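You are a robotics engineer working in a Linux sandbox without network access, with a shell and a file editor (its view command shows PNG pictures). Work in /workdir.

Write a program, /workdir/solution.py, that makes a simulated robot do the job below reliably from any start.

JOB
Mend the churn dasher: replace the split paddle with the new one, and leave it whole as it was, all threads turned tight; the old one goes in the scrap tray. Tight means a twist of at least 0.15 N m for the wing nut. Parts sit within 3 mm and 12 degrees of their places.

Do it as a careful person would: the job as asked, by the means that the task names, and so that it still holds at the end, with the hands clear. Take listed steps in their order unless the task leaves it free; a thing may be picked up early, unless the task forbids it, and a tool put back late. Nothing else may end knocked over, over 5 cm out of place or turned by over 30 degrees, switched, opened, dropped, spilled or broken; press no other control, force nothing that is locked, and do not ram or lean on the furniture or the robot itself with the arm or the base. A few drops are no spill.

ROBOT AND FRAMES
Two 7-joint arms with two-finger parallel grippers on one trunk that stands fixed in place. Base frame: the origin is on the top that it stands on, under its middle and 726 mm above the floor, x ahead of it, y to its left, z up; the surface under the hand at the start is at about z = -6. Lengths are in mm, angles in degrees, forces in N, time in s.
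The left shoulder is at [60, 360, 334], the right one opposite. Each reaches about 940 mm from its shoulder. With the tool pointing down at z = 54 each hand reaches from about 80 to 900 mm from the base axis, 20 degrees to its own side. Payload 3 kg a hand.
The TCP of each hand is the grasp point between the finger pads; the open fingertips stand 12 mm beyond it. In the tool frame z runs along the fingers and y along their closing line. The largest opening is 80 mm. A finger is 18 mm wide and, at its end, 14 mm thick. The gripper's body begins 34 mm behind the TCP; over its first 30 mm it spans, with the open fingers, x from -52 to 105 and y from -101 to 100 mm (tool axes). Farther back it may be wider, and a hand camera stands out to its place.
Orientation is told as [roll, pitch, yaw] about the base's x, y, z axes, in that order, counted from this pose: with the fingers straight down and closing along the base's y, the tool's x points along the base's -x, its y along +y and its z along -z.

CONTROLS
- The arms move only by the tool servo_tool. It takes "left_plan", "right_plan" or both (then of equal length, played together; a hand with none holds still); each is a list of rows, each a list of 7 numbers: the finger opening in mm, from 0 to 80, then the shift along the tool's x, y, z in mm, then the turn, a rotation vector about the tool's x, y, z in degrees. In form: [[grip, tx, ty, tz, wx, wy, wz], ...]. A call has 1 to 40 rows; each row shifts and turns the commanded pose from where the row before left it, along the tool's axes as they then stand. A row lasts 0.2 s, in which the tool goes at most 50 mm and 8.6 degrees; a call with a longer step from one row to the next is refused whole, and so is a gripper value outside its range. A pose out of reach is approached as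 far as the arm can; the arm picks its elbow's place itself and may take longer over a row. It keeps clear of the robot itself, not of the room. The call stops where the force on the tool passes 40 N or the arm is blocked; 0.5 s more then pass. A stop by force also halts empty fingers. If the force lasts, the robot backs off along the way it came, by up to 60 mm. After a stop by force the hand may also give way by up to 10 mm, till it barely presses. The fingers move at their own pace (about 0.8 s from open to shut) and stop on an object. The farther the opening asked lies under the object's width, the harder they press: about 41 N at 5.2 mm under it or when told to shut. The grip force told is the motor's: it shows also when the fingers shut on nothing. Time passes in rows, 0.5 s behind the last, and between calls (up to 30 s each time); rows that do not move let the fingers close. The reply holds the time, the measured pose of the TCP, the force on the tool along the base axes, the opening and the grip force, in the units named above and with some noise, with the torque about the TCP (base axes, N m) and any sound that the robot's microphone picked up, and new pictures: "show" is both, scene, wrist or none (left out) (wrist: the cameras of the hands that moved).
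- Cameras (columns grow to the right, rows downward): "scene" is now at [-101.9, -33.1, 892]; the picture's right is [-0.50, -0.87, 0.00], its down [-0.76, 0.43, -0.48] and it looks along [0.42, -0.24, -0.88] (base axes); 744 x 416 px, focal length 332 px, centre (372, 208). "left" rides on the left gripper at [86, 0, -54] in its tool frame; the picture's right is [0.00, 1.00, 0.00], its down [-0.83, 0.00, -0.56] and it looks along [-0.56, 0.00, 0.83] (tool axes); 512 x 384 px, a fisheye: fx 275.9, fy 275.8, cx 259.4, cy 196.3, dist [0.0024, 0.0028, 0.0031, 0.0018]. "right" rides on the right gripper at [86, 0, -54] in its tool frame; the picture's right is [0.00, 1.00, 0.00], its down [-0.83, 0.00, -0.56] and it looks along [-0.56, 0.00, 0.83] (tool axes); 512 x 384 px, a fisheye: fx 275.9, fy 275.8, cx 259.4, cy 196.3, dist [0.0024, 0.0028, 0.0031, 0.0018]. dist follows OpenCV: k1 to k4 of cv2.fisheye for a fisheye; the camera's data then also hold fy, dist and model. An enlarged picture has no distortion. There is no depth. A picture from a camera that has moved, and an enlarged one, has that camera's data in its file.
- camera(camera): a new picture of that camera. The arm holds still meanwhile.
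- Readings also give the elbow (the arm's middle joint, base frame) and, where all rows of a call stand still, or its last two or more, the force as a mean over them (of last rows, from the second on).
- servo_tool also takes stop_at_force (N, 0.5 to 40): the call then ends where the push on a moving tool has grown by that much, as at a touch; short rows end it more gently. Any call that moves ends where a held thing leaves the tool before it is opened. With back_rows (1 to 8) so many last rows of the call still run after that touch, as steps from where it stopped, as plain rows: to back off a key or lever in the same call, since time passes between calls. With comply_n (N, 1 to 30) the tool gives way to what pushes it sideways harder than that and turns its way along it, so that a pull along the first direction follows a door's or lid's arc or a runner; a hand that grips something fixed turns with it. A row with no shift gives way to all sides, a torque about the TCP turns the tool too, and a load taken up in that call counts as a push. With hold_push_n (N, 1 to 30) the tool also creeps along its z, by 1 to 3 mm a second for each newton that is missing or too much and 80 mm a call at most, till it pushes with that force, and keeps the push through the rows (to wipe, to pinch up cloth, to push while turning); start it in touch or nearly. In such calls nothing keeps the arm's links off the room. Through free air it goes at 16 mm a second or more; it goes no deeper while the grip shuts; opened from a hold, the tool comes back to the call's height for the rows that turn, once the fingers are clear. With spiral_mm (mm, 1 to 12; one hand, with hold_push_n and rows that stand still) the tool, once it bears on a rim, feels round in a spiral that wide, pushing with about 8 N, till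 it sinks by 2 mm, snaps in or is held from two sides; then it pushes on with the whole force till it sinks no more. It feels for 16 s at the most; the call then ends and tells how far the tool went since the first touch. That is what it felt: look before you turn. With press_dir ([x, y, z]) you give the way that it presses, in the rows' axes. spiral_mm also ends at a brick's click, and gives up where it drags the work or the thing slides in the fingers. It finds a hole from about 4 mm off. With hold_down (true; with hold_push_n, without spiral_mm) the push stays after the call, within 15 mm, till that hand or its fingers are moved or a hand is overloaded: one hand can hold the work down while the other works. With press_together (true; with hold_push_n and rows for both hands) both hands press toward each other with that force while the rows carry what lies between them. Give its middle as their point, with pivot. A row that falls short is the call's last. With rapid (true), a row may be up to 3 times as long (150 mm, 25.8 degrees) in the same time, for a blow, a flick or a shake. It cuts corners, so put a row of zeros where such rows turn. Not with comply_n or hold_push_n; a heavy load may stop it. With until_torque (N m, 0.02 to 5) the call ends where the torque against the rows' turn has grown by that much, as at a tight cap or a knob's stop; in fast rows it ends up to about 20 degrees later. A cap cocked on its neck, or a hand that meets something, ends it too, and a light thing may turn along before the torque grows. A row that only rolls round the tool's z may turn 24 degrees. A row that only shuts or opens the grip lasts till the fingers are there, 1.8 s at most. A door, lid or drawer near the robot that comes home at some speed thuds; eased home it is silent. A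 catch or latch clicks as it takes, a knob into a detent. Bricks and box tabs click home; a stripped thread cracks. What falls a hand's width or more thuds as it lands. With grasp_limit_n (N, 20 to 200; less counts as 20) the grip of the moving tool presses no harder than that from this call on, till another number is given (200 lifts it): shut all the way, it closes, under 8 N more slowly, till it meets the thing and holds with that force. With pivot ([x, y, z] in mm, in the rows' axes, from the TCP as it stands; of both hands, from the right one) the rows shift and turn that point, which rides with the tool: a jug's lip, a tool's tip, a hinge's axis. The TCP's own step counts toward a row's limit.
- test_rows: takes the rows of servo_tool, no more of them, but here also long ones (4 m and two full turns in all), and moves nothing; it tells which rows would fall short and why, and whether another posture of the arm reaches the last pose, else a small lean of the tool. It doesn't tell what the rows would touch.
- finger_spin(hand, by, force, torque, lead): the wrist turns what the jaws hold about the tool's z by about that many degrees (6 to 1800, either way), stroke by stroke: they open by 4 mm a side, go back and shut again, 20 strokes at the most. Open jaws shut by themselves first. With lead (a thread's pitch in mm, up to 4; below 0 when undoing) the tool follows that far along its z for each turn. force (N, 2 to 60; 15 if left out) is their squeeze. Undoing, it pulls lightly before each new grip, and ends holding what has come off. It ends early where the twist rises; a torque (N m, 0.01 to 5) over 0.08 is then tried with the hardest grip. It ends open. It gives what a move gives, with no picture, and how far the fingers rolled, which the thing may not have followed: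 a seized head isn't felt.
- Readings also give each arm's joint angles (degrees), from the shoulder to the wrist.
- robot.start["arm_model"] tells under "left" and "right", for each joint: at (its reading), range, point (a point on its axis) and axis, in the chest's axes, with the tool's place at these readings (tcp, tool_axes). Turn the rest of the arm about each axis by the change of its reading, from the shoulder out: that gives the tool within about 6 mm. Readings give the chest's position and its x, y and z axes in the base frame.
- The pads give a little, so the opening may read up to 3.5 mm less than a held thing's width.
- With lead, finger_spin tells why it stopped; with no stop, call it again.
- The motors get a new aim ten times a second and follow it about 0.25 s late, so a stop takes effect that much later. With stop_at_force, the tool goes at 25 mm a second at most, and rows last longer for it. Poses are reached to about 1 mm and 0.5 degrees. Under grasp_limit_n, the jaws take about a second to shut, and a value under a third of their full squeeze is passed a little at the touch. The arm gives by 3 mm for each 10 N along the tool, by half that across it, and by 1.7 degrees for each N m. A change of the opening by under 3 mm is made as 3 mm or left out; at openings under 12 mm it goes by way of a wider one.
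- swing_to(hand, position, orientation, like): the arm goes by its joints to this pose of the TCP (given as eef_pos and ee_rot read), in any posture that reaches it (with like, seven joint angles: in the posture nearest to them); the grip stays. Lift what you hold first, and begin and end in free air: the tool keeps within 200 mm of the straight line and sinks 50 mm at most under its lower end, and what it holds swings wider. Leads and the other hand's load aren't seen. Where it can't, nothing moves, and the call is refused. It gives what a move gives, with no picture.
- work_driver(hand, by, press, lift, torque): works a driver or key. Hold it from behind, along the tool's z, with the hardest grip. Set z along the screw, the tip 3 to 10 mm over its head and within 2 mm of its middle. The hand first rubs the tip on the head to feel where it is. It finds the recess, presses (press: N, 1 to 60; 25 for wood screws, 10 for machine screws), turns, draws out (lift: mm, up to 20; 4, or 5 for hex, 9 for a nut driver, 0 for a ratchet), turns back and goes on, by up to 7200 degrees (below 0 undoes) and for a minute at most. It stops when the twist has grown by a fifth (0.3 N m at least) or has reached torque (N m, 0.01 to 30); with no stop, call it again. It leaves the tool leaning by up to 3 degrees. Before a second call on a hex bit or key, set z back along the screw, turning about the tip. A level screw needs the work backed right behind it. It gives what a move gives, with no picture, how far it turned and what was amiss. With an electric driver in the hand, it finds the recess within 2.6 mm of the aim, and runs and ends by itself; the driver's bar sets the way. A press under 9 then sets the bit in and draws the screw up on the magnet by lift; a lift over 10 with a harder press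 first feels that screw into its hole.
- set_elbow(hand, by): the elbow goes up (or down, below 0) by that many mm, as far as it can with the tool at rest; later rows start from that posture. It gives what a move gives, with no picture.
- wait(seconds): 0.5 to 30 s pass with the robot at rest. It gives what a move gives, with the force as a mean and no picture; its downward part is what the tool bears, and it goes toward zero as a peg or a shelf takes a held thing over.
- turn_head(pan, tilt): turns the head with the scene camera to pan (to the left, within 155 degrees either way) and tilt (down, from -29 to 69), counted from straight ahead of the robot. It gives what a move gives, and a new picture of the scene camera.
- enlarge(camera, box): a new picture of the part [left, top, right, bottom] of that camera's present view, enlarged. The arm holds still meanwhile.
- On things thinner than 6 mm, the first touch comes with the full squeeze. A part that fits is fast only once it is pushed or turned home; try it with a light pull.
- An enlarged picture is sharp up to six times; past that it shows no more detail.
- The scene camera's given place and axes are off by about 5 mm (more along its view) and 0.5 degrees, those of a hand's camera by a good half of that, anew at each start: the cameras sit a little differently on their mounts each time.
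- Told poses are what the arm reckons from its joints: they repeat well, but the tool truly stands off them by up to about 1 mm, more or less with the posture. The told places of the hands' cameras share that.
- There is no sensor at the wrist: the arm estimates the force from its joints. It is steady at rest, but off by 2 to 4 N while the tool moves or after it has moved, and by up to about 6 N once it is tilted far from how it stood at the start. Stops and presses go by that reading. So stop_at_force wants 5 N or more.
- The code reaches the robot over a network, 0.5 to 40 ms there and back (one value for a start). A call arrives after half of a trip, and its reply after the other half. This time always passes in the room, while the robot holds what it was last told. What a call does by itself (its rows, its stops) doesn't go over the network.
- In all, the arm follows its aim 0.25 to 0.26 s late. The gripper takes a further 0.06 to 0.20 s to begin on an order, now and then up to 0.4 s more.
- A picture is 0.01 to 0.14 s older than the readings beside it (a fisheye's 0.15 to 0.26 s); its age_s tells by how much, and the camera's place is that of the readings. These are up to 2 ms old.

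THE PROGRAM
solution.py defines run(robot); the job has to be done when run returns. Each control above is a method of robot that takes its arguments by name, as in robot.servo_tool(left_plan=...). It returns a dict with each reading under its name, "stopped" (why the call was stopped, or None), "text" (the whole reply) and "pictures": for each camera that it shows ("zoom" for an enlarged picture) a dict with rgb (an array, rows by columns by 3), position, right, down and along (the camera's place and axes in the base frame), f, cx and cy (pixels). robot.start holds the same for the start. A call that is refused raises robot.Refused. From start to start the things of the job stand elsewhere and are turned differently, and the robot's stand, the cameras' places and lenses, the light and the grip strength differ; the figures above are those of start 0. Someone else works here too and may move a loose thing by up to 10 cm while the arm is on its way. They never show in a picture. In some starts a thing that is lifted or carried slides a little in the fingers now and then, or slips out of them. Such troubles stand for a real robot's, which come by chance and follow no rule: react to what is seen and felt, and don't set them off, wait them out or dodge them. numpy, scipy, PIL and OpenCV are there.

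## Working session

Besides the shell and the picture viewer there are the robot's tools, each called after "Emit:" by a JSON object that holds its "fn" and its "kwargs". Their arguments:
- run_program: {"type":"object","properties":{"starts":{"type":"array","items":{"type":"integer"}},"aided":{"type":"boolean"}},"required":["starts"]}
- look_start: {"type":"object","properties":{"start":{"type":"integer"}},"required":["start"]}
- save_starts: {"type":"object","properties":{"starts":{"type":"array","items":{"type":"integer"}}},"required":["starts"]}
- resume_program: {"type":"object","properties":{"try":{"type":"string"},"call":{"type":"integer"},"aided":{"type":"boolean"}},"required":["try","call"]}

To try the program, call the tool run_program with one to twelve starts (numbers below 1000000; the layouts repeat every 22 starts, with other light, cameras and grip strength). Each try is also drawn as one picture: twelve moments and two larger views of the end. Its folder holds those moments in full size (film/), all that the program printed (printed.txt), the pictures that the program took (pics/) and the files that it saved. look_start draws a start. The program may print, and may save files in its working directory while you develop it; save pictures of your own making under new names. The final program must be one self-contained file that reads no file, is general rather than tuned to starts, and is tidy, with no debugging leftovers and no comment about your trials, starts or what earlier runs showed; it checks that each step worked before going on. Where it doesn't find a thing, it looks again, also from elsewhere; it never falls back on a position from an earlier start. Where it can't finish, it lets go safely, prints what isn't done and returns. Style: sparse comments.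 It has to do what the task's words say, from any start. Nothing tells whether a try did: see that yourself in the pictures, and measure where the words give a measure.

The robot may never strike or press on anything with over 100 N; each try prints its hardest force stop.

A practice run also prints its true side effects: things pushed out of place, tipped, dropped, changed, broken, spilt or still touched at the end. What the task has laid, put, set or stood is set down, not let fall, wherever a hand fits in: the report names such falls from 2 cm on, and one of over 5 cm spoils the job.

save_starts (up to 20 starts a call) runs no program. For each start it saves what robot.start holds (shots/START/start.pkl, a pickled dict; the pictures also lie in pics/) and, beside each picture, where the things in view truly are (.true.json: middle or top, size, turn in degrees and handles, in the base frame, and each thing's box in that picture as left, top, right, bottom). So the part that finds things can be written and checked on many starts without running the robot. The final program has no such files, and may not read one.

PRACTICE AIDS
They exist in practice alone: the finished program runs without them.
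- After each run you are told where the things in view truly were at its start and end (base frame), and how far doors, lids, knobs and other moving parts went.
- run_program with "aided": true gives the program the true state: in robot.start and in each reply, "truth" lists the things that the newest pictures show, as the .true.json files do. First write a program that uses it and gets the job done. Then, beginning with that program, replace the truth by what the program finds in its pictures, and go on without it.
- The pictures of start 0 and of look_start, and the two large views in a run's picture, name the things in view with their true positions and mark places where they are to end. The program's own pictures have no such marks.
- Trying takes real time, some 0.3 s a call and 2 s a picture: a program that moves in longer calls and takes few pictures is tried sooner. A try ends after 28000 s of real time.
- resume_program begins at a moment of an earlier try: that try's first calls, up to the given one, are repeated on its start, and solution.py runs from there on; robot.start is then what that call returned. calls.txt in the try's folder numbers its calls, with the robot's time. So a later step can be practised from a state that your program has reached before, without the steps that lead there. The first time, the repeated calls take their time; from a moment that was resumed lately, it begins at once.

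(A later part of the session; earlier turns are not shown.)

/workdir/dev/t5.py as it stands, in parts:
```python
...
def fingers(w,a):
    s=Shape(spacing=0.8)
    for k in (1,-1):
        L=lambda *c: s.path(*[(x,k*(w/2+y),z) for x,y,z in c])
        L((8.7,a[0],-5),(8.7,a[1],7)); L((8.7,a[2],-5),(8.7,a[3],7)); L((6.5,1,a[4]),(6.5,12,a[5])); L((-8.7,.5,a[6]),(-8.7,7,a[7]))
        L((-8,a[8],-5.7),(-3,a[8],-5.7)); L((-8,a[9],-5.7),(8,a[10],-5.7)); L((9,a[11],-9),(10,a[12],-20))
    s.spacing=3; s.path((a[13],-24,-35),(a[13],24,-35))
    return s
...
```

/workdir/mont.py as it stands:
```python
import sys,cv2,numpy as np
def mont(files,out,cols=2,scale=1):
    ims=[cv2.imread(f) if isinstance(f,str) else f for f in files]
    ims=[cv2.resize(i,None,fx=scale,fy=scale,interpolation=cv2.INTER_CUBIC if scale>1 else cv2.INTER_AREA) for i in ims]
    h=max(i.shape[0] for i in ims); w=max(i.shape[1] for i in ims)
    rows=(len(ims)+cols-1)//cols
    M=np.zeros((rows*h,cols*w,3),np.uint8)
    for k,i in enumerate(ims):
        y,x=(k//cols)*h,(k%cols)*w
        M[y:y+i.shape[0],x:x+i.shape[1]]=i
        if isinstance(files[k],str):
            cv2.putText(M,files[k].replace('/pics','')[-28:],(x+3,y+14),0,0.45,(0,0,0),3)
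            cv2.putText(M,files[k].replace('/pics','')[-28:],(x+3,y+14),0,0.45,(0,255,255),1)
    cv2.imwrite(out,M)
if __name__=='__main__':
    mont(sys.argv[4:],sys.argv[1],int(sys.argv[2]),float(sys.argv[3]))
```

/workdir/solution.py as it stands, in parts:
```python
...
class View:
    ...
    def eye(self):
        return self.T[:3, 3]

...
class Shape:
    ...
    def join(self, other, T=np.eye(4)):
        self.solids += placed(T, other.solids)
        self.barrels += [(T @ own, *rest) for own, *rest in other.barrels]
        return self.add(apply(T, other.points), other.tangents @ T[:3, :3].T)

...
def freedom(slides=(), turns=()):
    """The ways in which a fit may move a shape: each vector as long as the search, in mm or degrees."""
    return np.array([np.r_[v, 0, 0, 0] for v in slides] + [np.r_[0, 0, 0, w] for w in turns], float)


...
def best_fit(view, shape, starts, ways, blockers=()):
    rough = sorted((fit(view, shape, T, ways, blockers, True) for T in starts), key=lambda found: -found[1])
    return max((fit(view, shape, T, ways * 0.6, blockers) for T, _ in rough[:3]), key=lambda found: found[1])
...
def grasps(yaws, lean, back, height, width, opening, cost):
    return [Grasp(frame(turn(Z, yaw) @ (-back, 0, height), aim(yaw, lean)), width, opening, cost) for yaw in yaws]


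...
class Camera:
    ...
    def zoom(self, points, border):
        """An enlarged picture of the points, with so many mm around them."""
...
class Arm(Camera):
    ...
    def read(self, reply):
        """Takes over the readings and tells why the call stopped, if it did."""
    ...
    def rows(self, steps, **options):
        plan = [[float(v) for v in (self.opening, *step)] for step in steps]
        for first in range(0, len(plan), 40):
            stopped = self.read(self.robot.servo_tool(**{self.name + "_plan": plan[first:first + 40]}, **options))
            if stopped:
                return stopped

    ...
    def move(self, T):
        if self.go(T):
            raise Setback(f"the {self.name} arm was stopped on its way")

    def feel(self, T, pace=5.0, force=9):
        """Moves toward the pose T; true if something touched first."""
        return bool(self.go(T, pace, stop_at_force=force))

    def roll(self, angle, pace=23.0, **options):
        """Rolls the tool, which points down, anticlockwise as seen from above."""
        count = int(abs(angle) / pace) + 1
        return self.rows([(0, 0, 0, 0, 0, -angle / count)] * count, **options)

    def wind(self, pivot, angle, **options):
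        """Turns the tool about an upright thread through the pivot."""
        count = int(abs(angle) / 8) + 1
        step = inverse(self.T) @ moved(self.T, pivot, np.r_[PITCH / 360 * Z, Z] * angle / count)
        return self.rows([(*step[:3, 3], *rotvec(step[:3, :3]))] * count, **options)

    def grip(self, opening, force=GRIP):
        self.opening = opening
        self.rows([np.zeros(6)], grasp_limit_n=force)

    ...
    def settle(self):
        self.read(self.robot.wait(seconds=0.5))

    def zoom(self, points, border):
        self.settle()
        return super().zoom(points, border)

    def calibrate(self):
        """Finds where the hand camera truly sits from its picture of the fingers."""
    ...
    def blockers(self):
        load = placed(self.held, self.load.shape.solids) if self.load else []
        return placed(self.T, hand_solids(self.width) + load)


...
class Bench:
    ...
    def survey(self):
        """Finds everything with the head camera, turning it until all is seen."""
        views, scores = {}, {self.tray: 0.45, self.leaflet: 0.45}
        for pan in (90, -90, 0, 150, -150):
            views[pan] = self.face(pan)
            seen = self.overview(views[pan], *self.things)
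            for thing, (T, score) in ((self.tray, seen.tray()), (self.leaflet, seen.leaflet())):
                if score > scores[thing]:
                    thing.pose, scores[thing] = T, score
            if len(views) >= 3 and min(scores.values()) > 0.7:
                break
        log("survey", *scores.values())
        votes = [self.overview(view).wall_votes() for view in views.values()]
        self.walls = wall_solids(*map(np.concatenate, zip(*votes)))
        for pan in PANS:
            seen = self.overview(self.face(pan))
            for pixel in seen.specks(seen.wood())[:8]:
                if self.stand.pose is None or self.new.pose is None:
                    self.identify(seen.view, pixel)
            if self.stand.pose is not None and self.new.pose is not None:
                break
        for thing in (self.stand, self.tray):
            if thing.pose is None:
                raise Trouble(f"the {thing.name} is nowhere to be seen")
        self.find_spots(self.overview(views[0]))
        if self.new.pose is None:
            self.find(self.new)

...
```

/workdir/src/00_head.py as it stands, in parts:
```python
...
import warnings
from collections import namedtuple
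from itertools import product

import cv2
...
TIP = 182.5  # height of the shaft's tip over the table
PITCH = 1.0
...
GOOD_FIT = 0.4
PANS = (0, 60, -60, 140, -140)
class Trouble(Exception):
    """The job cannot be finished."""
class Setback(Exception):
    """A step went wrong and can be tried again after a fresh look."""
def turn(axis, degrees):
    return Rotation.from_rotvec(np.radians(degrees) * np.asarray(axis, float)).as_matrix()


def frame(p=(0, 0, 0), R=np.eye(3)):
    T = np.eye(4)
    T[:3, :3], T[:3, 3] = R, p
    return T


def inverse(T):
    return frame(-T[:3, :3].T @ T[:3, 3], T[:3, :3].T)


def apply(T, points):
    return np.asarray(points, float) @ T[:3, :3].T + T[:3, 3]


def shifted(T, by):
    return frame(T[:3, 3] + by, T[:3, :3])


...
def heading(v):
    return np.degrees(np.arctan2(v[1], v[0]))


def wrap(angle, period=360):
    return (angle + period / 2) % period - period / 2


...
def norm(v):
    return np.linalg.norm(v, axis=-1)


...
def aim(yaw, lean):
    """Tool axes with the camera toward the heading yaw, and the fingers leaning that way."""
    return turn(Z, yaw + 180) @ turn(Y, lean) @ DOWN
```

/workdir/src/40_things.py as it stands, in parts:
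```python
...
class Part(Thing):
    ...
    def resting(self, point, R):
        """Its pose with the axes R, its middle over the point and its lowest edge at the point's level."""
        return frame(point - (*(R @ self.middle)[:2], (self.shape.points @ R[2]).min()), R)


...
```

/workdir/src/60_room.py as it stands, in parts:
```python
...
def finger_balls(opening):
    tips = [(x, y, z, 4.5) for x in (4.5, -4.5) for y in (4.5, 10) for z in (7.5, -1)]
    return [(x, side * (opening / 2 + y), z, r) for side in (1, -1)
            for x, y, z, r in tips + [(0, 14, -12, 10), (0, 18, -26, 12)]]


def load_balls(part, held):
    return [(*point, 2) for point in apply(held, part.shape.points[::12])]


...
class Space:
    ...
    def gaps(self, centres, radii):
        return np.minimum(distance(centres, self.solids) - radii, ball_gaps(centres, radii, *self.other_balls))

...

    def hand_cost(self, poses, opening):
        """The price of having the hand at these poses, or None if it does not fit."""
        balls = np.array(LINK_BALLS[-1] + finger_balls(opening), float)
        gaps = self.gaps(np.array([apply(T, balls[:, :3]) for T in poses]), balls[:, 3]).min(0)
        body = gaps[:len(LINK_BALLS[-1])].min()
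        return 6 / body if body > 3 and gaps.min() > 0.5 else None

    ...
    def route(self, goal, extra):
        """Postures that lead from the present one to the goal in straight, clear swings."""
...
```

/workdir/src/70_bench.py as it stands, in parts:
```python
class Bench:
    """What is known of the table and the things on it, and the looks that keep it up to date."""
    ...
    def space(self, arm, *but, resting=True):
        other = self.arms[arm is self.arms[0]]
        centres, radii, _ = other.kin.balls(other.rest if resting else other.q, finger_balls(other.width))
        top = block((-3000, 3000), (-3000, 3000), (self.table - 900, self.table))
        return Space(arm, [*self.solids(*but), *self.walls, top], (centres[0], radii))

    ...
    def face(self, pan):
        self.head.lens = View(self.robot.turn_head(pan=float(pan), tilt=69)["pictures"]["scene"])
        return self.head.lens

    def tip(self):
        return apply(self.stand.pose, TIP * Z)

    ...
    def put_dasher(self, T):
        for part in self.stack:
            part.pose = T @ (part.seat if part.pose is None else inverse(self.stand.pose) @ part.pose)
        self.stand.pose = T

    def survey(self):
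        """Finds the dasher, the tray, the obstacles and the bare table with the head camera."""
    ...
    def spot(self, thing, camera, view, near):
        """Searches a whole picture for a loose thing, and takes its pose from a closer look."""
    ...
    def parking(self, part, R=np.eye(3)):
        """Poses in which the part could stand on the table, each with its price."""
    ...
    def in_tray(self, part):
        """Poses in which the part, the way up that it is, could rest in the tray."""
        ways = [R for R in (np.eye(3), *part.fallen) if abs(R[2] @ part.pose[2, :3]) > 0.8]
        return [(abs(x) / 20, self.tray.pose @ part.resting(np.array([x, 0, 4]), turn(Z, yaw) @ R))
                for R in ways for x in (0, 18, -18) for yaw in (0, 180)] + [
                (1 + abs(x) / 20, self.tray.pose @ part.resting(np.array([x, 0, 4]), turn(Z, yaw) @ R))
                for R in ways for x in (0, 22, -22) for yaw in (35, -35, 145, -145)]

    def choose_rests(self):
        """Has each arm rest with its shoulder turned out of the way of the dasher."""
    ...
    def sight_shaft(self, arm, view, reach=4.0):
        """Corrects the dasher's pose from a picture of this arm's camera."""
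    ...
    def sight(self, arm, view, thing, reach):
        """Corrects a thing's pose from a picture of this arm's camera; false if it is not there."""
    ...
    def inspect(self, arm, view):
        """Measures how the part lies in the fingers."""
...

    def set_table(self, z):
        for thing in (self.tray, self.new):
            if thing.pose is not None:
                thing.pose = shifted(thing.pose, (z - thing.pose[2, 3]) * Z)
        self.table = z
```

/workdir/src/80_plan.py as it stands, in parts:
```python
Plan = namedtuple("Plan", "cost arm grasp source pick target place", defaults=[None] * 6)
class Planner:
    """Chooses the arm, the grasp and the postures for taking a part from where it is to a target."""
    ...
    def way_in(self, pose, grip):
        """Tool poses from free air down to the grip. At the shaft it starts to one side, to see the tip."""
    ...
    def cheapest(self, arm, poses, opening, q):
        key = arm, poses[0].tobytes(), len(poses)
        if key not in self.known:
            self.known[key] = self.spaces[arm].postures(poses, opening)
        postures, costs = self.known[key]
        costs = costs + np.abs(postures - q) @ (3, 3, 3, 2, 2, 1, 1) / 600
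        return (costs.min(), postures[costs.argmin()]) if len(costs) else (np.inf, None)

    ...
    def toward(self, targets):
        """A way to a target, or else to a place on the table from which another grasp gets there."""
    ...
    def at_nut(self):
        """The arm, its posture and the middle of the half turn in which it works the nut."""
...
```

```bash
cd /workdir; cat dev/sim.py dev/util.py dev/e10.py dev/t13.py dev/devlog.py; ls runs | tail -40; cat runs/008_start11/printed.txt | head -60
```

```text
# offline dry run of the planner on surveyed worlds
from util import *
src(globals())
class R: pass
def world(d,move=None):
    D=pickle.load(open(d+'/survey.pkl','rb')); r=R(); r.start=start(0); b=Bench(r)
    P=D['poses']
    if len(P)==9: b.leaflets=[P[2]]; P=P[:2]+P[3:]
    else: b.leaflets=D['leaflets']
    for t,p in zip(b.things,P): t.pose=p
    b.walls,b.spots=D['walls'],D['spots']
    for a in b.arms: a.q=a.rest.copy()
    off=np.r_[D['truth']['split paddle']['centre'][:2],0]-b.stand.pose[:3,3]
    for t in b.things: t.pose=shifted(t.pose,off)
    b.choose_rests()
    return b
def travel(b,arm,q,extra):
    other=b.arms[arm is b.arms[0]]; n=''
    if np.abs(other.q-other.rest).max()>5:
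        n='r%d'%len(b.space(other,resting=False).route(other.rest,finger_balls(50))); other.q=other.rest
    p=b.space(arm).route(q,extra); L=np.abs(np.diff([arm.q]+p,axis=0)).max(1).sum(); arm.q=q
    return '%s%d/%d'%(n and n+'+',len(p),L)
def carry(b,part,targets,out):
    for _ in range(3):
        p=Planner(b,part).toward(targets)
        a=travel(b,p.arm,p.pick,finger_balls(p.grasp.opening)); part.pose=None
        if part in b.stack: b.stack.remove(part)
        c=travel(b,p.arm,p.place,finger_balls(p.grasp.width)+load_balls(part,inverse(p.grasp.T))); part.pose=p.target
        out.append('%s %s%d %.0f (%s %s)'%(part.name[:5],p.arm.name[0],np.degrees(np.arccos(-p.grasp.T[2,2])).round(),p.cost,a,c))
        if any(p.target is t for _,t in targets): return
def dry(d):
    t0=time.time(); b=world(d); out=[str([int(a.rest[0]) for a in b.arms])]
    try:
        p=Planner(b,b.nut).at_nut(); b.nut.pose=p.source
        while b.stack: part=b.stack[-1]; carry(b,part,b.in_tray(part) if part is b.old else b.parking(part),out)
        for part in b.whole:
            carry(b,part,[(0,b.stand.pose@part.seat@T) for T in part.turns],out); b.stack.append(part)
    except Trouble as e: out.append('FAIL '+str(e))
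    print(d.split('start')[1],'%.0fs'%(time.time()-t0),' | '.join(out),flush=True)
if __name__=='__main__':
    for n in sys.argv[1:]: dry(sorted(glob.glob(f'../runs/*_start{n}/survey.pkl'))[-1][:-11])
import json,pickle,glob,os,sys,time
import numpy as np,cv2
sys.path.insert(0,'/workdir')
from mont import mont
def load(f):
    c=json.load(open(f.replace('.png','.json')))
    c={k:(np.array(v) if isinstance(v,list) else v) for k,v in c.items()}
    c['rgb']=cv2.imread(f)[...,::-1].copy(); return c
def start(i): return pickle.load(open(f'/workdir/shots/{i}/start.pkl','rb'))
def truth(i):
    t=json.load(open(f'/workdir/shots/{i}/pics/000_scene.true.json'))['things']
    d={o['name']:o for o in t}; d['new']=t[0]; return d
def src(g):
    for f in sorted(glob.glob('/workdir/src/*.py')): exec(compile(open(f).read(),f,'exec'),g)
np.set_printoptions(suppress=True,linewidth=200)
def overlay(g,view,items,im=None):
    im=np.uint8(view.rgb[...,::-1]).copy() if im is None else im
    for it in items:
        shape,T=it[:2]
        p,_=shape.seen(view,T,it[2] if len(it)>2 else ())
        for u in view.pixels(g['apply'](T,p)): cv2.circle(im,tuple(int(round(x*8)) for x in u),7,(0,0,255),-1,cv2.LINE_AA,3)
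    return im
def resid(g,view,shape,T,blockers=(),width=3):
    p,t=shape.seen(view,T,blockers); px=view.pixels(g['apply'](T,p)); n=g['unit'](view.pixels(g['apply'](T,p+.1*t))-px)[:,::-1]*(1,-1)
    _,c,e=g['edge_profiles'](view,px,n,3*width,.5); tr=c*np.exp(-.5*(e/width)**2)
    return p,px,n,tr.max(1),e[np.arange(len(p)),tr.argmax(1)]
def log(*a): print(*[np.round(x,2) if isinstance(x,(float,np.floating,np.ndarray)) else x for x in a])
def run(robot):
    import pickle,time
    b=Bench(robot)
    for arm in b.arms:
        q0=arm.q
        for k in (0.5,1): arm.swing(q0+k*(arm.rest-q0))
    t0=time.process_time()
    try: b.survey()
    finally:
        tr={}
        for pan in (0,):
            for t in robot.turn_head(pan=pan,tilt=69)['truth']: tr.setdefault(t['name'],t)
        pickle.dump(dict(poses=[t.pose for t in b.things],walls=b.walls,spots=b.spots,truth=tr),open('survey.pkl','wb'))
        log('cpu',time.process_time()-t0)
from sim import *
def W(n): return world(sorted(glob.glob(f'../runs/*_start{n}/survey.pkl'))[-1][:-11])
def why(sp,poses,opening):
    balls = np.array(LINK_BALLS[-1] + finger_balls(opening), float)
    g=sp.gaps(np.array([apply(T, balls[:, :3]) for T in poses]), balls[:, 3]).min(0)
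    if sp.hand_cost(poses,opening) is None: return 'hand %s %.0f'%(balls[g.argmin()],g.min())
    q=sp.kin.postures(poses[0],6,8); o=[len(q)]
    for T in poses:
        if not len(q): break
        q,m=sp.kin.follow(q,T); r=sp.room(q); s=sp.kin.slack(q); g=(m<1)&(r>0)&(s>6); o.append('%d(m%d r%d s%d)'%(g.sum(),(m>=1).sum(),(r<=0).sum(),(s<=6).sum()) if not g.all() else '.'); q=q[g]
    return ' '.join(map(str,o))
if __name__=='__main__':
  for n,k in ((26,0),(30,1),(30,0)):
    b=W(n); P=Planner(b,b.nut); arm=b.arms[k]; g=b.nut.grasps[0]
    for spin in b.nut.turns[::2]:
        pose=b.nut.pose@spin; poses=P.way_in(pose,g); poses += [moved(poses[-1], pose[:3, 3], np.r_[0, 0, 0, yaw * Z]) for yaw in (48, 95, 30, -30, -95)]
        print(n,k,round(heading(pose[:3,0])),why(P.spaces[arm],poses,50))
  for n in (33,34):
    b=W(n); 
    for p in b.stack: p.pose=None
    b.stack=[]; P=Planner(b,b.new)
    for g in b.new.grasps[:10]: print(n,round(np.degrees(np.arccos(-g.T[2,2]))),[why(P.spaces[a],P.way_in(b.new.pose,g),g.opening) for a in b.arms[:1]])


def log(*a):
    print(*[np.round(x, 2) if isinstance(x, (float, np.floating, np.ndarray)) else x for x in a], file=LOG, flush=True)


LOG = open("log.txt", "w")
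np.set_printoptions(suppress=True, linewidth=200)
004_start11
005_start11
006_start11
007_start11
008_start11
009_start11
010_start11
011_start11
012_start0
012_start1
012_start10
012_start11
012_start14
012_start21
012_start7
013_start11
013_start33
014_start21
015_start22
015_start43
016_start23
016_start24
016_start25
016_start26
016_start27
016_start28
016_start29
016_start30
016_start31
016_start32
017_start33
017_start34
017_start35
017_start36
017_start37
017_start38
017_start39
017_start40
017_start41
017_start42
swing left [400 500 450] -> [399.4, 499.8, 449.6] [0.0, -0.1, 0.2] [-8.3, -35.8, -10.8, 134.7, -6.4, 80.5, -15.9] None 1.3
swing right [216. 132. 239.] -> [216.1, 132.3, 238.8] [0.2, 0.0, 1.8] [82.6, 1.6, -10.2, 131.5, 0.5, 46.7, 70.3] None 4.7
8 1.4 -4.1 [ 0.3  0.2 -2.7]     wing nut [216.0, 132.0, 184.0] 94.0 0 [174.0, 194.0]
9 1.4 -3.2 [ 0.8  0.  -2.4]     wing nut [216.0, 132.0, 184.0] -85.0 0 [174.0, 194.0]
10 1.4 -6.9 [ 0.1  0.2 -2.7]     wing nut [216.0, 132.0, 185.0] 95.0 0 [175.0, 195.0]
11 1.0 -4.6 [-0.1  0.2 -2.3]     wing nut [216.0, 132.0, 185.0] -85.0 0 [175.0, 195.0]
12 0.4 0.3 [ 0.  0. -0.]     wing nut [216.0, 132.0, 188.0] 95.0 0 [178.0, 199.0]
up 93.2 [215.8, 131.8, 209.9] err [-0.2 -0.2 -0.1] [-0.1 -0.1 -0.1] F [-0.1, -0.5, -0.5] M [-0.03, 0.1, 0.09] w 37.4 23.8  
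over 97.1 [330.6, 0.3, 19.3] err [0.6 0.3 0.3] [-0.1 -0.1 -0.1] F [-0.4, 0.4, 1.7] M [-0.05, -0.01, 0.36] w 37.4 24.1  
put 99.7 [330.6, 0.1, 12.1] err [0.6 0.1 2.1] [-0.1 -0.1 -0.1] F [-0.9, 0.2, 2.3] M [-0.02, -0.05, 0.27] w 37.4 23.9 stopped in row 10 (right hand): the force on the tool changed by as much as was asked; the commanded pose now lies on the row's line, as far along as the tool got ["stopped in row 10 (right hand): the force on the tool changed by as much as was asked; the commanded pose now lies on the row's line, as far along as the tool got"]
left it 101.6 [329.7, -0.2, 41.9] err [-0.9 -0.3 -0.2] [-0.1 -0.1 -0.1] F [0.8, 0.7, -0.2] M [-0.07, 0.22, -0.04] w 50.2 0.1  
collar 111.2 [215.8, 132.2, 174.2] err [-0.2  0.2  0.2] [ 0.1  0.2 -0.1] F [-1.4, 0.9, 2.5] M [-0.05, -0.05, 0.16] w 23.2 24.0  
over 116.2 [329.1, -60.0, 15.4] err [-0.9  0.   0.4] [-0.   0.2 -0.1] F [-0.6, 0.2, 0.5] M [0.12, 0.02, 0.25] w 23.2 24.0  
put 118.8 [329.6, -59.6, 8.2] err [-0.4  0.4  2.2] [-0.   0.2 -0.1] F [-0.5, 0.7, 1.0] M [-0.13, 0.14, 0.34] w 23.2 23.7 stopped in row 9 (right hand): the force on the tool changed by as much as was asked; the commanded pose now lies on the row's line, as far along as the tool got ["stopped in row 9 (right hand): the force on the tool changed by as much as was asked; the commanded pose now lies on the row's line, as far along as the tool got"]
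left it 120.7 [329.3, -59.5, 38.3] err [-0.3  0.1  0.1] [ 0.1  0.2 -0.1] F [0.3, 0.3, 1.1] M [-0.03, -0.05, 0.13] w 40.3 0.1  
paddle 129.0 [215.9, 131.8, 155.2] err [-0.1 -0.2  0.2] [-0.   0.2 -0.1] F [-0.3, -0.4, 0.5] M [0.12, 0.14, 0.15] w 20.0 24.4  
up 130.3 [215.8, 130.7, 218.0] err [-0.2 -1.3  0. ] [-0.   0.3 -0.1] F [-0.9, 0.4, 1.4] M [0.11, -0.08, 0.08] w 20.0 24.0  
over 134.0 [330.0, 69.6, 32.1] err [ 0.  -0.4  0.1] [ 0.1  0.  -0.1] F [-0.7, -1.5, 0.3] M [0.11, 0.0, 0.34] w 20.0 24.0  
put 136.3 [330.2, 69.6, 25.0] err [ 0.2 -0.4  2. ] [ 0.1  0.1 -0.1] F [-0.7, -0.9, 2.9] M [0.1, -0.06, 0.32] w 20.0 24.1 stopped in row 9 (right hand): the force on the tool changed by as much as was asked; the commanded pose now lies on the row's line, as far along as the tool got ["stopped in row 9 (right hand): the force on the tool changed by as much as was asked; the commanded pose now lies on the row's line, as far along as the tool got"]
left it 138.4 [329.8, 68.7, 54.6] err [-0.4 -0.9 -0.4] [ 0.1  0.  -0. ] F [0.4, 1.0, -0.6] M [0.0, 0.13, 0.11] w 40.0 0.2  
at 145.8 [216.0, 132.3, 124.6] err [ 0.   0.3 -0.4] [ 0.2  0.  -0.1] F [-2.6, 0.7, 2.5] M [-0.3, -0.12, 0.02] w 40.0 0.1  
spacer 147.0 [216.0, 132.1, 124.6] err [ 0.   0.1 -0.4] [ 0.2  0.  -0.1] F [-2.6, 0.8, 2.7] M [-0.32, -0.14, 0.01] w 23.2 24.7  
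up 148.4 [215.8, 131.5, 200.0] err [-0.2 -0.5 -1. ] [ 0.1  0.  -0.1] F [-1.1, 0.4, 0.7] M [-0.01, -0.03, -0.01] w 23.2 24.1  
over 152.2 [270.2, -19.7, 15.6] err [ 0.2  0.3 -0.4] [ 0.2  0.  -0.1] F [-1.7, 1.7, 1.1] M [-0.13, -0.19, 0.07] w 23.2 24.1  
put 154.3 [269.5, -19.6, 10.4] err [-0.5  0.4  3.4] [ 0.2  0.  -0.1] F [-1.2, 1.6, 3.8] M [-0.24, -0.09, 0.05] w 23.2 23.7 stopped in row 8 (right hand): the force on the tool changed by as much as was asked; the commanded pose now lies on the row's line, as far along as the tool got ["stopped in row 8 (right hand): the force on the tool changed by as much as was asked; the commanded pose now lies on the row's line, as far along as the tool got"]
left it 156.2 [269.9, -19.6, 40.2] err [ 0.4  0.  -0.2] [ 0.1  0.  -0.2] F [-2.0, 1.1, 2.2] M [-0.21, -0.33, -0.14] w 40.3 0.1  
at 161.7 [216.2, 107.5, 103.7] err [ 0.2  0.5 -0.3] [ 0.1  0.  -0.1] F [-1.4, 1.3, 3.0] M [-0.04, -0.11, 0.07] w 30.2 0.0  
split 162.9 [216.6, 107.2, 103.6] err [ 0.6  0.2 -0.4] [ 0.1  0.1 -0.1] F [0.8, 1.2, 2.8] M [-0.04, -0.04, -0.01] w 8.1 24.1  
up 164.6 [215.5, 106.5, 211.5] err [-0.5 -0.5 -0.5] [ 0.1 -0.1 -0.1] F [-1.2, 1.4, 1.3] M [-0.11, -0.14, -0.06] w 8.1 23.5  
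over 171.1 [250.6, -149.9, 29.5] err [ 0.6  0.1 -0.5] [ 0.1 -0.1  0. ] F [-2.2, 1.3, 3.8] M [-0.34, -0.17, 0.03] w 8.1 23.8  
put 173.4 [249.6, -150.4, 23.6] err [-0.4 -0.4  2.6] [ 0.1  0.  -0.1] F [-1.5, -0.3, 3.3] M [-0.11, -0.1, 0.04] w 8.1 24.2 stopped in row 9 (right hand): the force on the tool changed by as much as was asked; the commanded pose now lies on the row's line, as far along as the tool got ["stopped in row 9 (right hand): the force on the tool changed by as much as was asked; the commanded pose now lies on the row's line, as far along as the tool got"]
left it 175.2 [249.6, -150.0, 53.8] err [0.  0.4 0.2] [ 0.   0.  -0.1] F [-1.2, 2.6, -0.3] M [-0.13, -0.07, -0.13] w 29.9 0.0  
    paddle [91.0, 45.0, 14.0] -80.0 0 [-4.0, 32.0]
    spacer [270.0, -19.0, 3.0] -88.0 0 [-4.0, 10.0]
    paddle [330.0, 70.0, 14.0] 2.0 0 [-4.0, 32.0]
    brass collar [330.0, -59.0, 0.0] -87.0 0 [-4.0, 4.0]
    wing nut [330.0, 0.0, 6.0] 95.0 0 [-4.0, 16.0]
    split paddle [249.0, -124.0, 14.0] -88.0 0 [-4.0, 32.0]
```

View /workdir/start0/pics/000_scene.png

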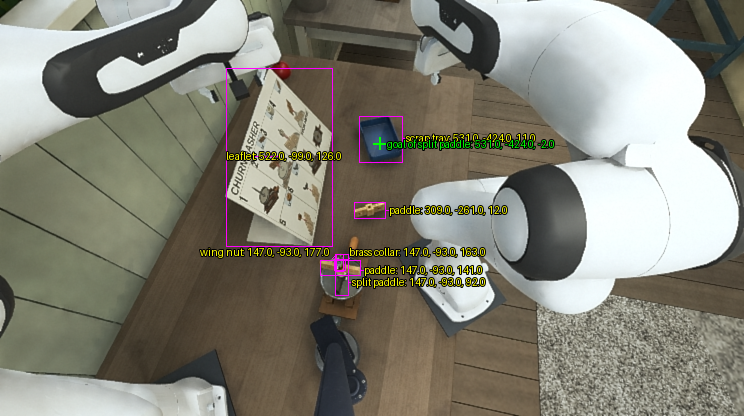

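```bash
cd /workdir; python3 - <<'EOF'
import re
p='src/70_bench.py'; s=open(p).read()
s=s.replace("""        self.stand.pose = T

    def survey""","""        self.stand.pose, self.table = T, T[2, 3]

    def survey""")
s=s[:s.index("    def set_table(self, z):")]+'''    def sight_nut(self, arm):
        """Measures how the wing nut stands on the thread; tells how many mm it is above its seat."""
        view = arm.zoom([self.tip()], 34)
        self.sight_shaft(arm, view, 2.0)
        starts = [self.stand.pose @ shifted(self.nut.seat, 3 * Z) @ spin for spin in self.nut.turns[:6]]
        T, score = best_fit(view, self.nut.shape, starts, freedom([0.3 * X, 0.3 * Y, 5 * Z], [18 * Z]), arm.blockers())
        log("nut", score, T[:3, 3] - self.stand.pose[:3, 3], heading(T[:3, 0]))
        if score < GOOD_FIT:
            raise Setback("the wing nut is not to be seen on the shaft")
        self.nut.pose = T
        return T[2, 3] - self.table - self.nut.seat[2, 3]

    def realign(self, shift):
        """Passes a correction of the dasher's place on to the other things that the head camera found."""
        for thing in (self.tray, self.new):
            if thing.pose is not None:
                thing.pose = shifted(thing.pose, shift)
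        self.leaflets = [shifted(T, shift) for T in self.leaflets]
        self.spots += shift * (1, 1, 0)
        self.choose_rests()
'''
s=s.replace('''        ways = [R for R in (np.eye(3), *part.fallen) if abs(R[2] @ part.pose[2, :3]) > 0.8]
        return [(abs(x) / 20, self.tray.pose @ part.resting(np.array([x, 0, 4]), turn(Z, yaw) @ R))
                for R in ways for x in (0, 18, -18) for yaw in (0, 180)] + [
                (1 + abs(x) / 20, self.tray.pose @ part.resting(np.array([x, 0, 4]), turn(Z, yaw) @ R))
                for R in ways for x in (0, 22, -22) for yaw in (35, -35, 145, -145)]
''','''        return [(abs(x) / 20 + abs(skew) / 35, self.tray.pose @ part.resting(np.array([x, 0, 4]), turn(Z, end + skew) @ R))
                for R in (np.eye(3), turn(X, 90), turn(X, -90)) for x in (0, 18, -18)
                for end in (0, 180) for skew in (0, 35, -35)]
''').replace("Poses in which the part, the way up that it is, could rest in the tray.","Poses in which the part could stand or lie in the tray, each with its price.")
open(p,'w').write(s)
p='src/80_plan.py'; s=open(p).read()
s+='''
    def vantage(self, point, span, yaws=range(0, 360, 30)):
        """An arm and a posture in which its camera looks at the point from span mm away."""
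        plans = []
        for arm, yaw, lean in product(self.bench.arms, yaws, (0, 25)):
            R = aim(yaw, lean)
            cost, q = self.cheapest(arm, [frame(point - R @ apply(arm.mount, span * Z), R)], 80, arm.q)
            plans.append(Plan(cost + lean / 25, arm, pick=q))
        return min(plans, key=lambda plan: plan.cost)
'''
open(p,'w').write(s)
p='src/00_head.py'; s=open(p).read()
s=s.replace("from collections import namedtuple\n","from collections import namedtuple\nfrom contextlib import contextmanager, suppress\n")
open(p,'w').write(s)
EOF
cat > src/90_job.py <<'EOF'


class Mender:
    """Works through the job, choosing each step from the state of the bench."""

    def __init__(self, robot):
        self.bench = Bench(robot)
        self.arm = self.bench.arms[0]
        self.scrapped = self.tight = self.checked = False

    def left_to_do(self):
        bench = self.bench
        jobs = ["put the split paddle in the scrap tray"] * (not self.scrapped)
        jobs += [f"fit the {part.name}" for part in bench.whole if part not in bench.stack]
        return jobs + ["tighten the wing nut"] * (not self.tight) + ["check the dasher"] * (not self.checked)

    def work(self):
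        self.prepare()
        setbacks = 0
        while self.left_to_do():
            try:
                self.step()
            except Setback as setback:
                print(f"Trying again: {setback}.")
                log("SETBACK", setback)
                setbacks += 1
                if setbacks > 25:
                    raise Trouble(setback) from None

    def prepare(self):
        bench = self.bench
        for arm in bench.arms:
            arm.swing((arm.q + arm.rest) / 2)
            arm.swing(arm.rest)
        bench.survey()
        rough = bench.stand.pose[:3, 3]
        for yaws in (range(0, 360, 30), [0], [90], [180], [270]):
            if self.look_at(rough + 140 * Z, 260, yaws) and bench.sight_shaft(self.arm, self.view_dasher(), 20.0):
                bench.sight_shaft(self.arm, self.view_dasher(), 11.0)
                return bench.realign(bench.stand.pose[:3, 3] - rough)
        raise Trouble("the hand cameras do not find the dasher")

    def step(self):
        bench, held = self.bench, self.arm.load
        stripped = bench.stack == bench.whole[:len(bench.stack)]
        if held is bench.old or not (held or self.scrapped or bench.stack[1:]):
            self.scrap()
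        elif not stripped or held and held is not bench.whole[len(bench.stack)]:
            self.set_aside(held or bench.stack[-1])
        elif bench.stack != bench.whole:
            self.put_on(bench.whole[len(bench.stack)])
        elif not self.tight:
            self.tighten()
        else:
            self.check()

    def swing(self, arm, goal):
        extra = finger_balls(arm.width) + (load_balls(arm.load, arm.held) if arm.load else [])
        for via in self.bench.space(arm, resting=False).route(goal, extra):
            for q in np.linspace(arm.q, via, int(np.abs(via - arm.q)[:6].max() / 45) + 2)[1:]:
                arm.swing(q)
                log("swing", arm.name, q, np.abs(arm.q - q).max())

    def rest(self, *but):
        for arm in self.bench.arms:
            if arm not in but and np.abs(arm.q - arm.rest).max() > 12:
                self.swing(arm, arm.rest)

    def travel(self, arm, goal):
        self.rest(arm)
        self.arm = arm
        if not arm.calibrated and not arm.load:
            arm.calibrate()
        self.swing(arm, goal)

    def look_at(self, point, span, yaws=range(0, 360, 30)):
        plan = Planner(self.bench, None).vantage(point, span, yaws)
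        if plan.pick is not None:
            self.travel(plan.arm, plan.pick)
        return plan.pick is not None

    def view_dasher(self):
        return self.arm.zoom(apply(self.bench.stand.pose, [70 * Z, TIP * Z]), 65)

    @contextmanager
    def reaching(self, opening):
        """However the work below ends, the hand rises to its present height, opened unless it holds a part."""
        arm, height = self.arm, self.arm.T[2, 3]
        try:
            yield
        finally:
            if not arm.load and arm.opening != opening:
                arm.grip(opening)
            top = shifted(arm.T, max(height - arm.T[2, 3], 0) * Z)
            if all(arm.feel(top, force=12) for _ in range(3)):
                raise Trouble(f"the {arm.name} hand is caught")

    def find(self, thing, near):
        """Looks for a thing on the shaft, under the hand, from the head, and then from all round."""
        bench = self.bench
        if bench.spot(thing, self.arm, self.arm.view(), near[:2]):
            return
        self.rest()
        if any(bench.spot(thing, bench.head, bench.face(pan), near[:2]) for pan in PANS):
            return
        for reach, yaw in product((0, 200), range(0, 360, 90)):
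            point = np.r_[near[:2], bench.table] + turn(Z, yaw) @ X * reach
            if self.look_at(point, 380, (yaw - 30, yaw, yaw + 30)) and bench.spot(thing, self.arm, self.arm.view(), point[:2]):
                return
        raise Trouble(f"the {thing.name} is nowhere to be seen")

    def fetch(self, part, targets):
        """Gets the part into a hand and carries it to over one of the targets, by way of the table if need be."""
        for _ in range(4):
            if self.arm.load is not part and part.pose is None:
                self.find(part, self.arm.T[:3, 3])
            planner = Planner(self.bench, part)
            plan = planner.toward(targets)
            log("plan", part.name, plan.cost, plan.arm.name, plan.grasp.T[:3, 3], plan.grasp.T[2, 2], plan.target[:3, 3])
            if self.arm.load is not part:
                self.pick(planner, plan)
            self.travel(plan.arm, plan.place)
            if any(plan.target is target for _, target in targets):
                return plan
            self.put_down(plan)
        raise Trouble(f"no hand gets a good hold of the {part.name}")

    def pick(self, planner, plan):
        bench, arm, part, grasp = self.bench, plan.arm, planner.part, plan.grasp
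        part.pose = plan.source
        self.travel(arm, plan.pick)
        arm.grip(grasp.opening)
        with self.reaching(grasp.opening):
            for reach in (12, 4):
                if part in bench.stack:
                    seen = bench.sight_shaft(arm, arm.zoom([bench.tip(), part.pose[:3, 3]], 50))
                else:
                    seen = bench.sight(arm, arm.zoom(apply(part.pose, part.shape.points), reach + 6), part, reach)
                way = planner.way_in(part.pose, grasp.take)
                if not seen and part not in bench.stack:
                    part.pose = None
                if not seen or planner.spaces[arm].hand_cost(way, grasp.opening, -2) is None:
                    raise Setback(f"the {part.name} is not where it was")
                arm.move(way[1])
            arm.feel(shifted(way[-1], 6 * Z))
            arm.feel(way[-1], 2.0, 6)
            log("at part", arm.T[:3, 3] - way[-1][:3, 3])
            if norm(arm.T[:3, 3] - way[-1][:3, 3]) < 3:
                arm.grip(0)
            log("gripped", arm.width, arm.force)
            if not -3.5 < arm.width - grasp.width < 2:
                raise Setback(f"the fingers missed the {part.name}")
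            arm.held = inverse(arm.T) @ part.pose if grasp.take is grasp.T else inverse(grasp.T)
            arm.load, part.pose = part, None
            if part in bench.stack:
                bench.stack.remove(part)

    def examine(self, plan, *others):
        """Checks how the part lies in the fingers. Returns the picture, which also shows the other points."""
        arm, part = self.arm, self.arm.load
        view = arm.zoom([*apply(arm.T @ arm.held, part.shape.points), *others], 12)
        if not self.bench.inspect(arm, view):
            log("NOT SEEN IN HAND")
        slide = plan.grasp.T @ arm.held
        if norm(slide[:3, 3]) > 8 or slide[2, 2] < np.cos(np.radians(10)):
            raise Setback(f"the {part.name} slid in the fingers")
        return view

    def put_down(self, plan):
        arm, part = self.arm, self.arm.load
        self.examine(plan)
        T = plan.target @ inverse(arm.held)
        with self.reaching(plan.grasp.opening):
            arm.feel(shifted(T, 6 * Z))
            touched = arm.feel(shifted(T, -7 * Z), 1.2, 6)
            log("put", part.name, touched, arm.T[:3, 3] - T[:3, 3], arm.force)
            if not touched or abs(arm.T[2, 3] - T[2, 3]) > 4:
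                self.bench.spots = self.bench.spots[norm(self.bench.spots[:, :2] - T[:2, 3]) > 50]
                raise Setback(f"the {part.name} found no footing")
            arm.load, part.pose = None, arm.T @ arm.held

    def set_aside(self, part):
        if part is self.bench.nut and part in self.bench.stack:
            self.unscrew()
        self.put_down(self.fetch(part, self.bench.parking(part)))

    def scrap(self):
        bench, tray, old = self.bench, self.bench.tray, self.bench.old
        if tray.pose is None:
            self.find(tray, self.arm.T[:3, 3])
        plan, expected = self.fetch(old, bench.in_tray(old)), tray.pose
        self.arm.settle()
        if not bench.sight(self.arm, self.arm.view(), tray, 20):
            tray.pose = None
        if tray.pose is None or norm(tray.pose[:3, 3] - expected[:3, 3]) > 10:
            raise Setback("the scrap tray is not where it was")
        self.put_down(plan._replace(target=tray.pose @ inverse(expected) @ plan.target))
        if not bench.sight(self.arm, self.arm.zoom(apply(old.pose, old.shape.points), 12), old, 6):
            log("OLD NOT SEEN")
        self.scrapped = True

    def put_on(self, part):
        bench = self.bench
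        plan = self.fetch(part, [(0, bench.stand.pose @ part.seat @ spin) for spin in part.turns])
        arm, seat = self.arm, inverse(bench.stand.pose) @ plan.target
        if part is bench.nut:
            arm.roll(90)
            seat = seat @ frame(R=turn(Z, 90))
        with self.reaching(plan.grasp.opening):
            if not bench.sight_shaft(arm, self.examine(plan, bench.tip(), bench.tip() - 50 * Z)):
                raise Setback("the shaft is not where it was")
            T = bench.stand.pose @ seat @ inverse(arm.held)
            over = TIP - seat[2, 3]
            arm.move(shifted(T, (over + 10) * Z))
            for height in (5, 3, 2):
                arm.move(shifted(T, (over + height) * Z))
                log("hover", arm.T[:3, 3] - T[:3, 3] - over * Z)
            arm.feel(shifted(T, (over - 7) * Z), 1.0, 6)
            depth = over - (arm.T[2, 3] - T[2, 3])
            log("entered", depth, arm.T[:3, 3] - T[:3, 3], arm.force)
            if depth < 1.5:
                raise Setback(f"the {part.name} missed the shaft")
            if part is bench.nut:
                self.start_thread()
            else:
                for _ in range(3):
                    if arm.T[2, 3] > T[2, 3] + 7:
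                        arm.feel(shifted(T, 4 * Z), 4.0)
                        log("slid", arm.T[:3, 3] - T[:3, 3], arm.force)
                arm.feel(shifted(T, -4 * Z), 1.2, 6)
                log("seated", arm.T[:3, 3] - T[:3, 3], arm.force)
                if arm.T[2, 3] > T[2, 3] + 2.5:
                    raise Setback(f"the {part.name} did not go down to its seat")
            arm.load, part.pose = None, bench.stand.pose @ seat
            bench.stack.append(part)

    def comes_off(self):
        """Pulls lightly at the nut in the fingers; if the thread holds it, the hand goes back."""
        arm, start = self.arm, self.arm.T
        arm.rows([(0, 0, -1.5, 0, 0, 0)] * 2)
        log("pull", arm.T[2, 3] - start[2, 3], arm.force)
        if arm.T[2, 3] - start[2, 3] > 1.5 and not arm.feel(shifted(start, 9 * Z), 1.0, 6):
            return True
        arm.rows([(0, 0, 3, 0, 0, 0)])
        return False

    def start_thread(self):
        arm, nut = self.arm, self.bench.nut
        arm.load = None
        arm.wind(self.bench.tip(), -180, until_torque=0.6)
        log("wound", arm.force, arm.moment)
        if self.comes_off():
            arm.load = nut
            raise Setback("the wing nut did not catch the thread")

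    def reach_nut(self):
        """Brings a hand over the nut; tells the heading of the tool in the middle of its half turn."""
        plan = Planner(self.bench, self.bench.nut).at_nut()
        self.travel(plan.arm, plan.pick)
        plan.arm.grip(plan.grasp.opening)
        return heading(plan.arm.T[:3, 0])

    def grip_nut(self, middle):
        """Rolls the open hand to the nut's wings, within its half turn, and closes it on the boss."""
        arm, nut, grasp = self.arm, self.bench.nut, self.bench.nut.grasps[0]
        offset = wrap(heading(nut.pose[:3, 0]) - middle, 180)
        return offset

    def unscrew(self):
        bench, nut, grasp = self.bench, self.bench.nut, self.bench.nut.grasps[0]
        middle = self.reach_nut()
        arm = self.arm
        rise = bench.sight_nut(arm)
        offset = wrap(heading(nut.pose[:3, 0]) - middle, 180)
        with self.reaching(grasp.opening):
            for _ in range(24):
                self.close_on_nut(middle, offset, rise)
                arm.roll(90 - offset, until_torque=2.0)
                log("undo", rise, arm.moment)
                if self.comes_off():
                    arm.load, arm.held, nut.pose = nut, inverse(grasp.T), None
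                    return bench.stack.remove(nut)
                arm.grip(grasp.opening)
                rise, offset = min(rise + PITCH * (90 - offset) / 360, 7), -90
            raise Setback("the wing nut did not come off")

    def close_on_nut(self, middle, offset, rise):
        bench, arm, grasp = self.bench, self.arm, self.bench.nut.grasps[0]
        arm.roll(offset - wrap(heading(arm.T[:3, 0]) - middle))
        T = frame(apply(bench.stand.pose @ bench.nut.seat, rise * Z), turn(Z, middle + offset)) @ grasp.T
        for _ in range(3):
            if norm(arm.T[:3, 3] - T[:3, 3]) > 0.5:
                arm.feel(T)
        log("at nut", arm.T[:3, 3] - T[:3, 3])
        if norm(arm.T[:3, 3] - T[:3, 3]) < 2:
            arm.grip(0)
        log("gripped", arm.width, arm.force)
        if not -3.5 < arm.width - grasp.width < 2:
            raise Setback("the fingers missed the wing nut")

    def tighten(self):
        bench, nut, grasp = self.bench, self.bench.nut, self.bench.nut.grasps[0]
        middle = self.reach_nut()
        arm = self.arm
        rise = bench.sight_nut(arm)
        offset = wrap(heading(nut.pose[:3, 0]) - middle, 180)
        with self.reaching(grasp.opening):
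            for _ in range(24):
                self.close_on_nut(middle, offset, rise)
                m0 = arm.moment[2]
                stopped = arm.roll(-90 - offset, 23.0 if rise > 1.5 else 4.6, until_torque=0.4)
                log("do up", rise, m0, arm.moment, wrap(heading(arm.T[:3, 0]) - middle), stopped)
                if stopped:
                    self.tight = True
                    return
                arm.grip(grasp.opening)
                rise, offset = max(rise - PITCH * (90 + offset) / 360, 0), 90
            raise Setback("the wing nut did not get tight")

    def check(self):
        log("final rise", self.bench.sight_nut(self.arm))
        self.checked = True

    def withdraw(self):
        with suppress(Setback, Trouble):
            if self.arm.load:
                self.set_aside(self.arm.load)
        with suppress(Setback, Trouble):
            self.rest()


def run(robot):
    mender = Mender(robot)
    try:
        mender.work()
    except (Trouble, Setback, robot.Refused) as trouble:
        print(f"Stopped: {trouble}. Not done: {', '.join(mender.left_to_do())}.")
    else:
        print("The dasher is mended and the split paddle is in the scrap tray.")
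    mender.withdraw()
EOF
python3 - <<'EOF'
p='/workdir/src/60_room.py'; s=open(p).read()
s=s.replace("def hand_cost(self, poses, opening):","def hand_cost(self, poses, opening, margin=0.5):").replace("return 6 / body if body > 3 and gaps.min() > 0.5 else None","return 6 / body if body > margin + 2.5 and gaps.min() > margin else None")
open(p,'w').write(s)
EOF
cat > dev/devlog.py <<'EOF'


def log(*a):
    print("%6.1f" % SPY.get("t", 0), "#%d" % SPY.get("n", 0), *[np.round(x, 2) if isinstance(x, (float, np.floating, np.ndarray)) else x for x in a], file=LOG, flush=True)


class Spy:
    def __init__(self, robot):
        self.robot, self.start, self.Refused = robot, robot.start, robot.Refused

    def __getattr__(self, name):
        def call(**kw):
            SPY["n"] = SPY.get("n", 0) + 1
            try:
                r = getattr(self.robot, name)(**kw)
            except self.Refused as e:
                log("REFUSED", name, str(e)[:200])
                raise
            SPY["t"] = r.get("t", SPY.get("t", 0))
            if r.get("stopped") and "as much as was asked" not in r["stopped"]:
                log("STOP", name, r["stopped"][:160])
            for line in r["text"].splitlines():
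                if "sound" in line or "heard" in line:
                    log("SOUND", line)
            if r.get("truth") and name == "enlarge":
                log("   truth", *["%s %s %s;" % (t["name"][:7], t.get("centre"), t.get("yaw", t.get("turn"))) for t in r["truth"] if t["name"] != "leaflet"])
            return r
        return call


LOG, SPY, _run = open("log.txt", "w"), {}, run
np.set_printoptions(suppress=True, linewidth=200)


def run(robot):
    import time
    try:
        _run(Spy(robot))
    finally:
        log("cpu", time.process_time())
EOF
cat > build.sh <<'EOF'
cd /workdir; cat src/*.py $1 dev/devlog.py > solution.py; python3 -m py_compile solution.py
EOF
sh build.sh; head -c 900 shots/0/pics/000_scene.true.json
```

```text
{"time_s": 0.0, "things": [{"name": "paddle", "centre": [309.0, -261.0, 12.0], "size": [92.0, 20.0, 36.0], "yaw": -102.0, "tilt": 0, "foot_top_z": [-6.0, 30.0], "box": [354, 202, 385, 218]}, {"name": "spacer", "centre": [147.0, -93.0, 116.0], "size": [24.0, 24.0, 14.0], "yaw": -40.0, "tilt": 0, "foot_top_z": [109.0, 123.0]}, {"name": "paddle", "centre": [147.0, -93.0, 141.0], "size": [92.0, 20.0, 36.0], "yaw": 50.0, "tilt": 0, "foot_top_z": [123.0, 159.0], "box": [320, 260, 360, 275]}, {"name": "brass collar", "centre": [147.0, -93.0, 163.0], "size": [24.0, 24.0, 8.0], "yaw": -40.0, "tilt": 0, "foot_top_z": [159.0, 167.0], "box": [334, 259, 345, 270]}, {"name": "wing nut", "centre": [147.0, -93.0, 177.0], "size": [38.0, 16.0, 20.0], "yaw": -40.0, "tilt": 0, "foot_top_z": [167.0, 187.0], "box": [336, 254, 343, 271]}, {"name": "split paddle", "centre": [147.0, -93.0, 92.0], "size": [92.0, 
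```

Emit:
{"fn": "run_program", "kwargs": {"starts": [0], "aided": true}}

```text
start 0: the program ran to its end; ended at 333 s after 216 calls; force stops 0; side effects: dash spacer is still touched; picture: runs/021_start0/film.png
truly, at the start (base frame, mm): paddle middle [309.0, -261.0, 12.0], turned -102.0 degrees; spacer middle [147.0, -93.0, 116.0], turned -40.0 degrees; paddle middle [147.0, -93.0, 141.0], turned 50.0 degrees; brass collar middle [147.0, -93.0, 163.0], turned -40.0 degrees; wing nut middle [147.0, -93.0, 177.0], turned -40.0 degrees; split paddle middle [147.0, -93.0, 92.0], turned -40.0 degrees; dash scrap top [531.0, -424.0, -2.0], turned -14.0 degrees; leaflet middle [522.0, -99.0, 126.0], turned -34.0 degrees; scrap tray middle [531.0, -424.0, 11.0], turned -14.0 degrees
truly, at the end (base frame, mm): paddle middle [309.0, -261.0, 12.0], turned -102.0 degrees; spacer middle [290.0, 61.0, 79.0], turned -176.0 degrees; paddle middle [399.0, -290.0, 12.0], turned 95.0 degrees; brass collar middle [129.0, 89.0, -2.0], turned -33.0 degrees; split paddle middle [147.0, -93.0, 92.0], turned -40.0 degrees; dash scrap top [531.0, -424.0, -2.0], turned -14.0 degrees; leaflet middle [522.0, -99.0, 126.0], turned -34.0 degrees
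Trying again: the spacer found no footing.
Trying again: the spacer found no footing.
Stopped: the left arm finds no clear way. Not done: put the split paddle in the scrap tray, fit the new paddle, fit the spacer, fit the upper paddle, fit the brass collar, fit the wing nut, tighten the wing nut, check the dasher.
```

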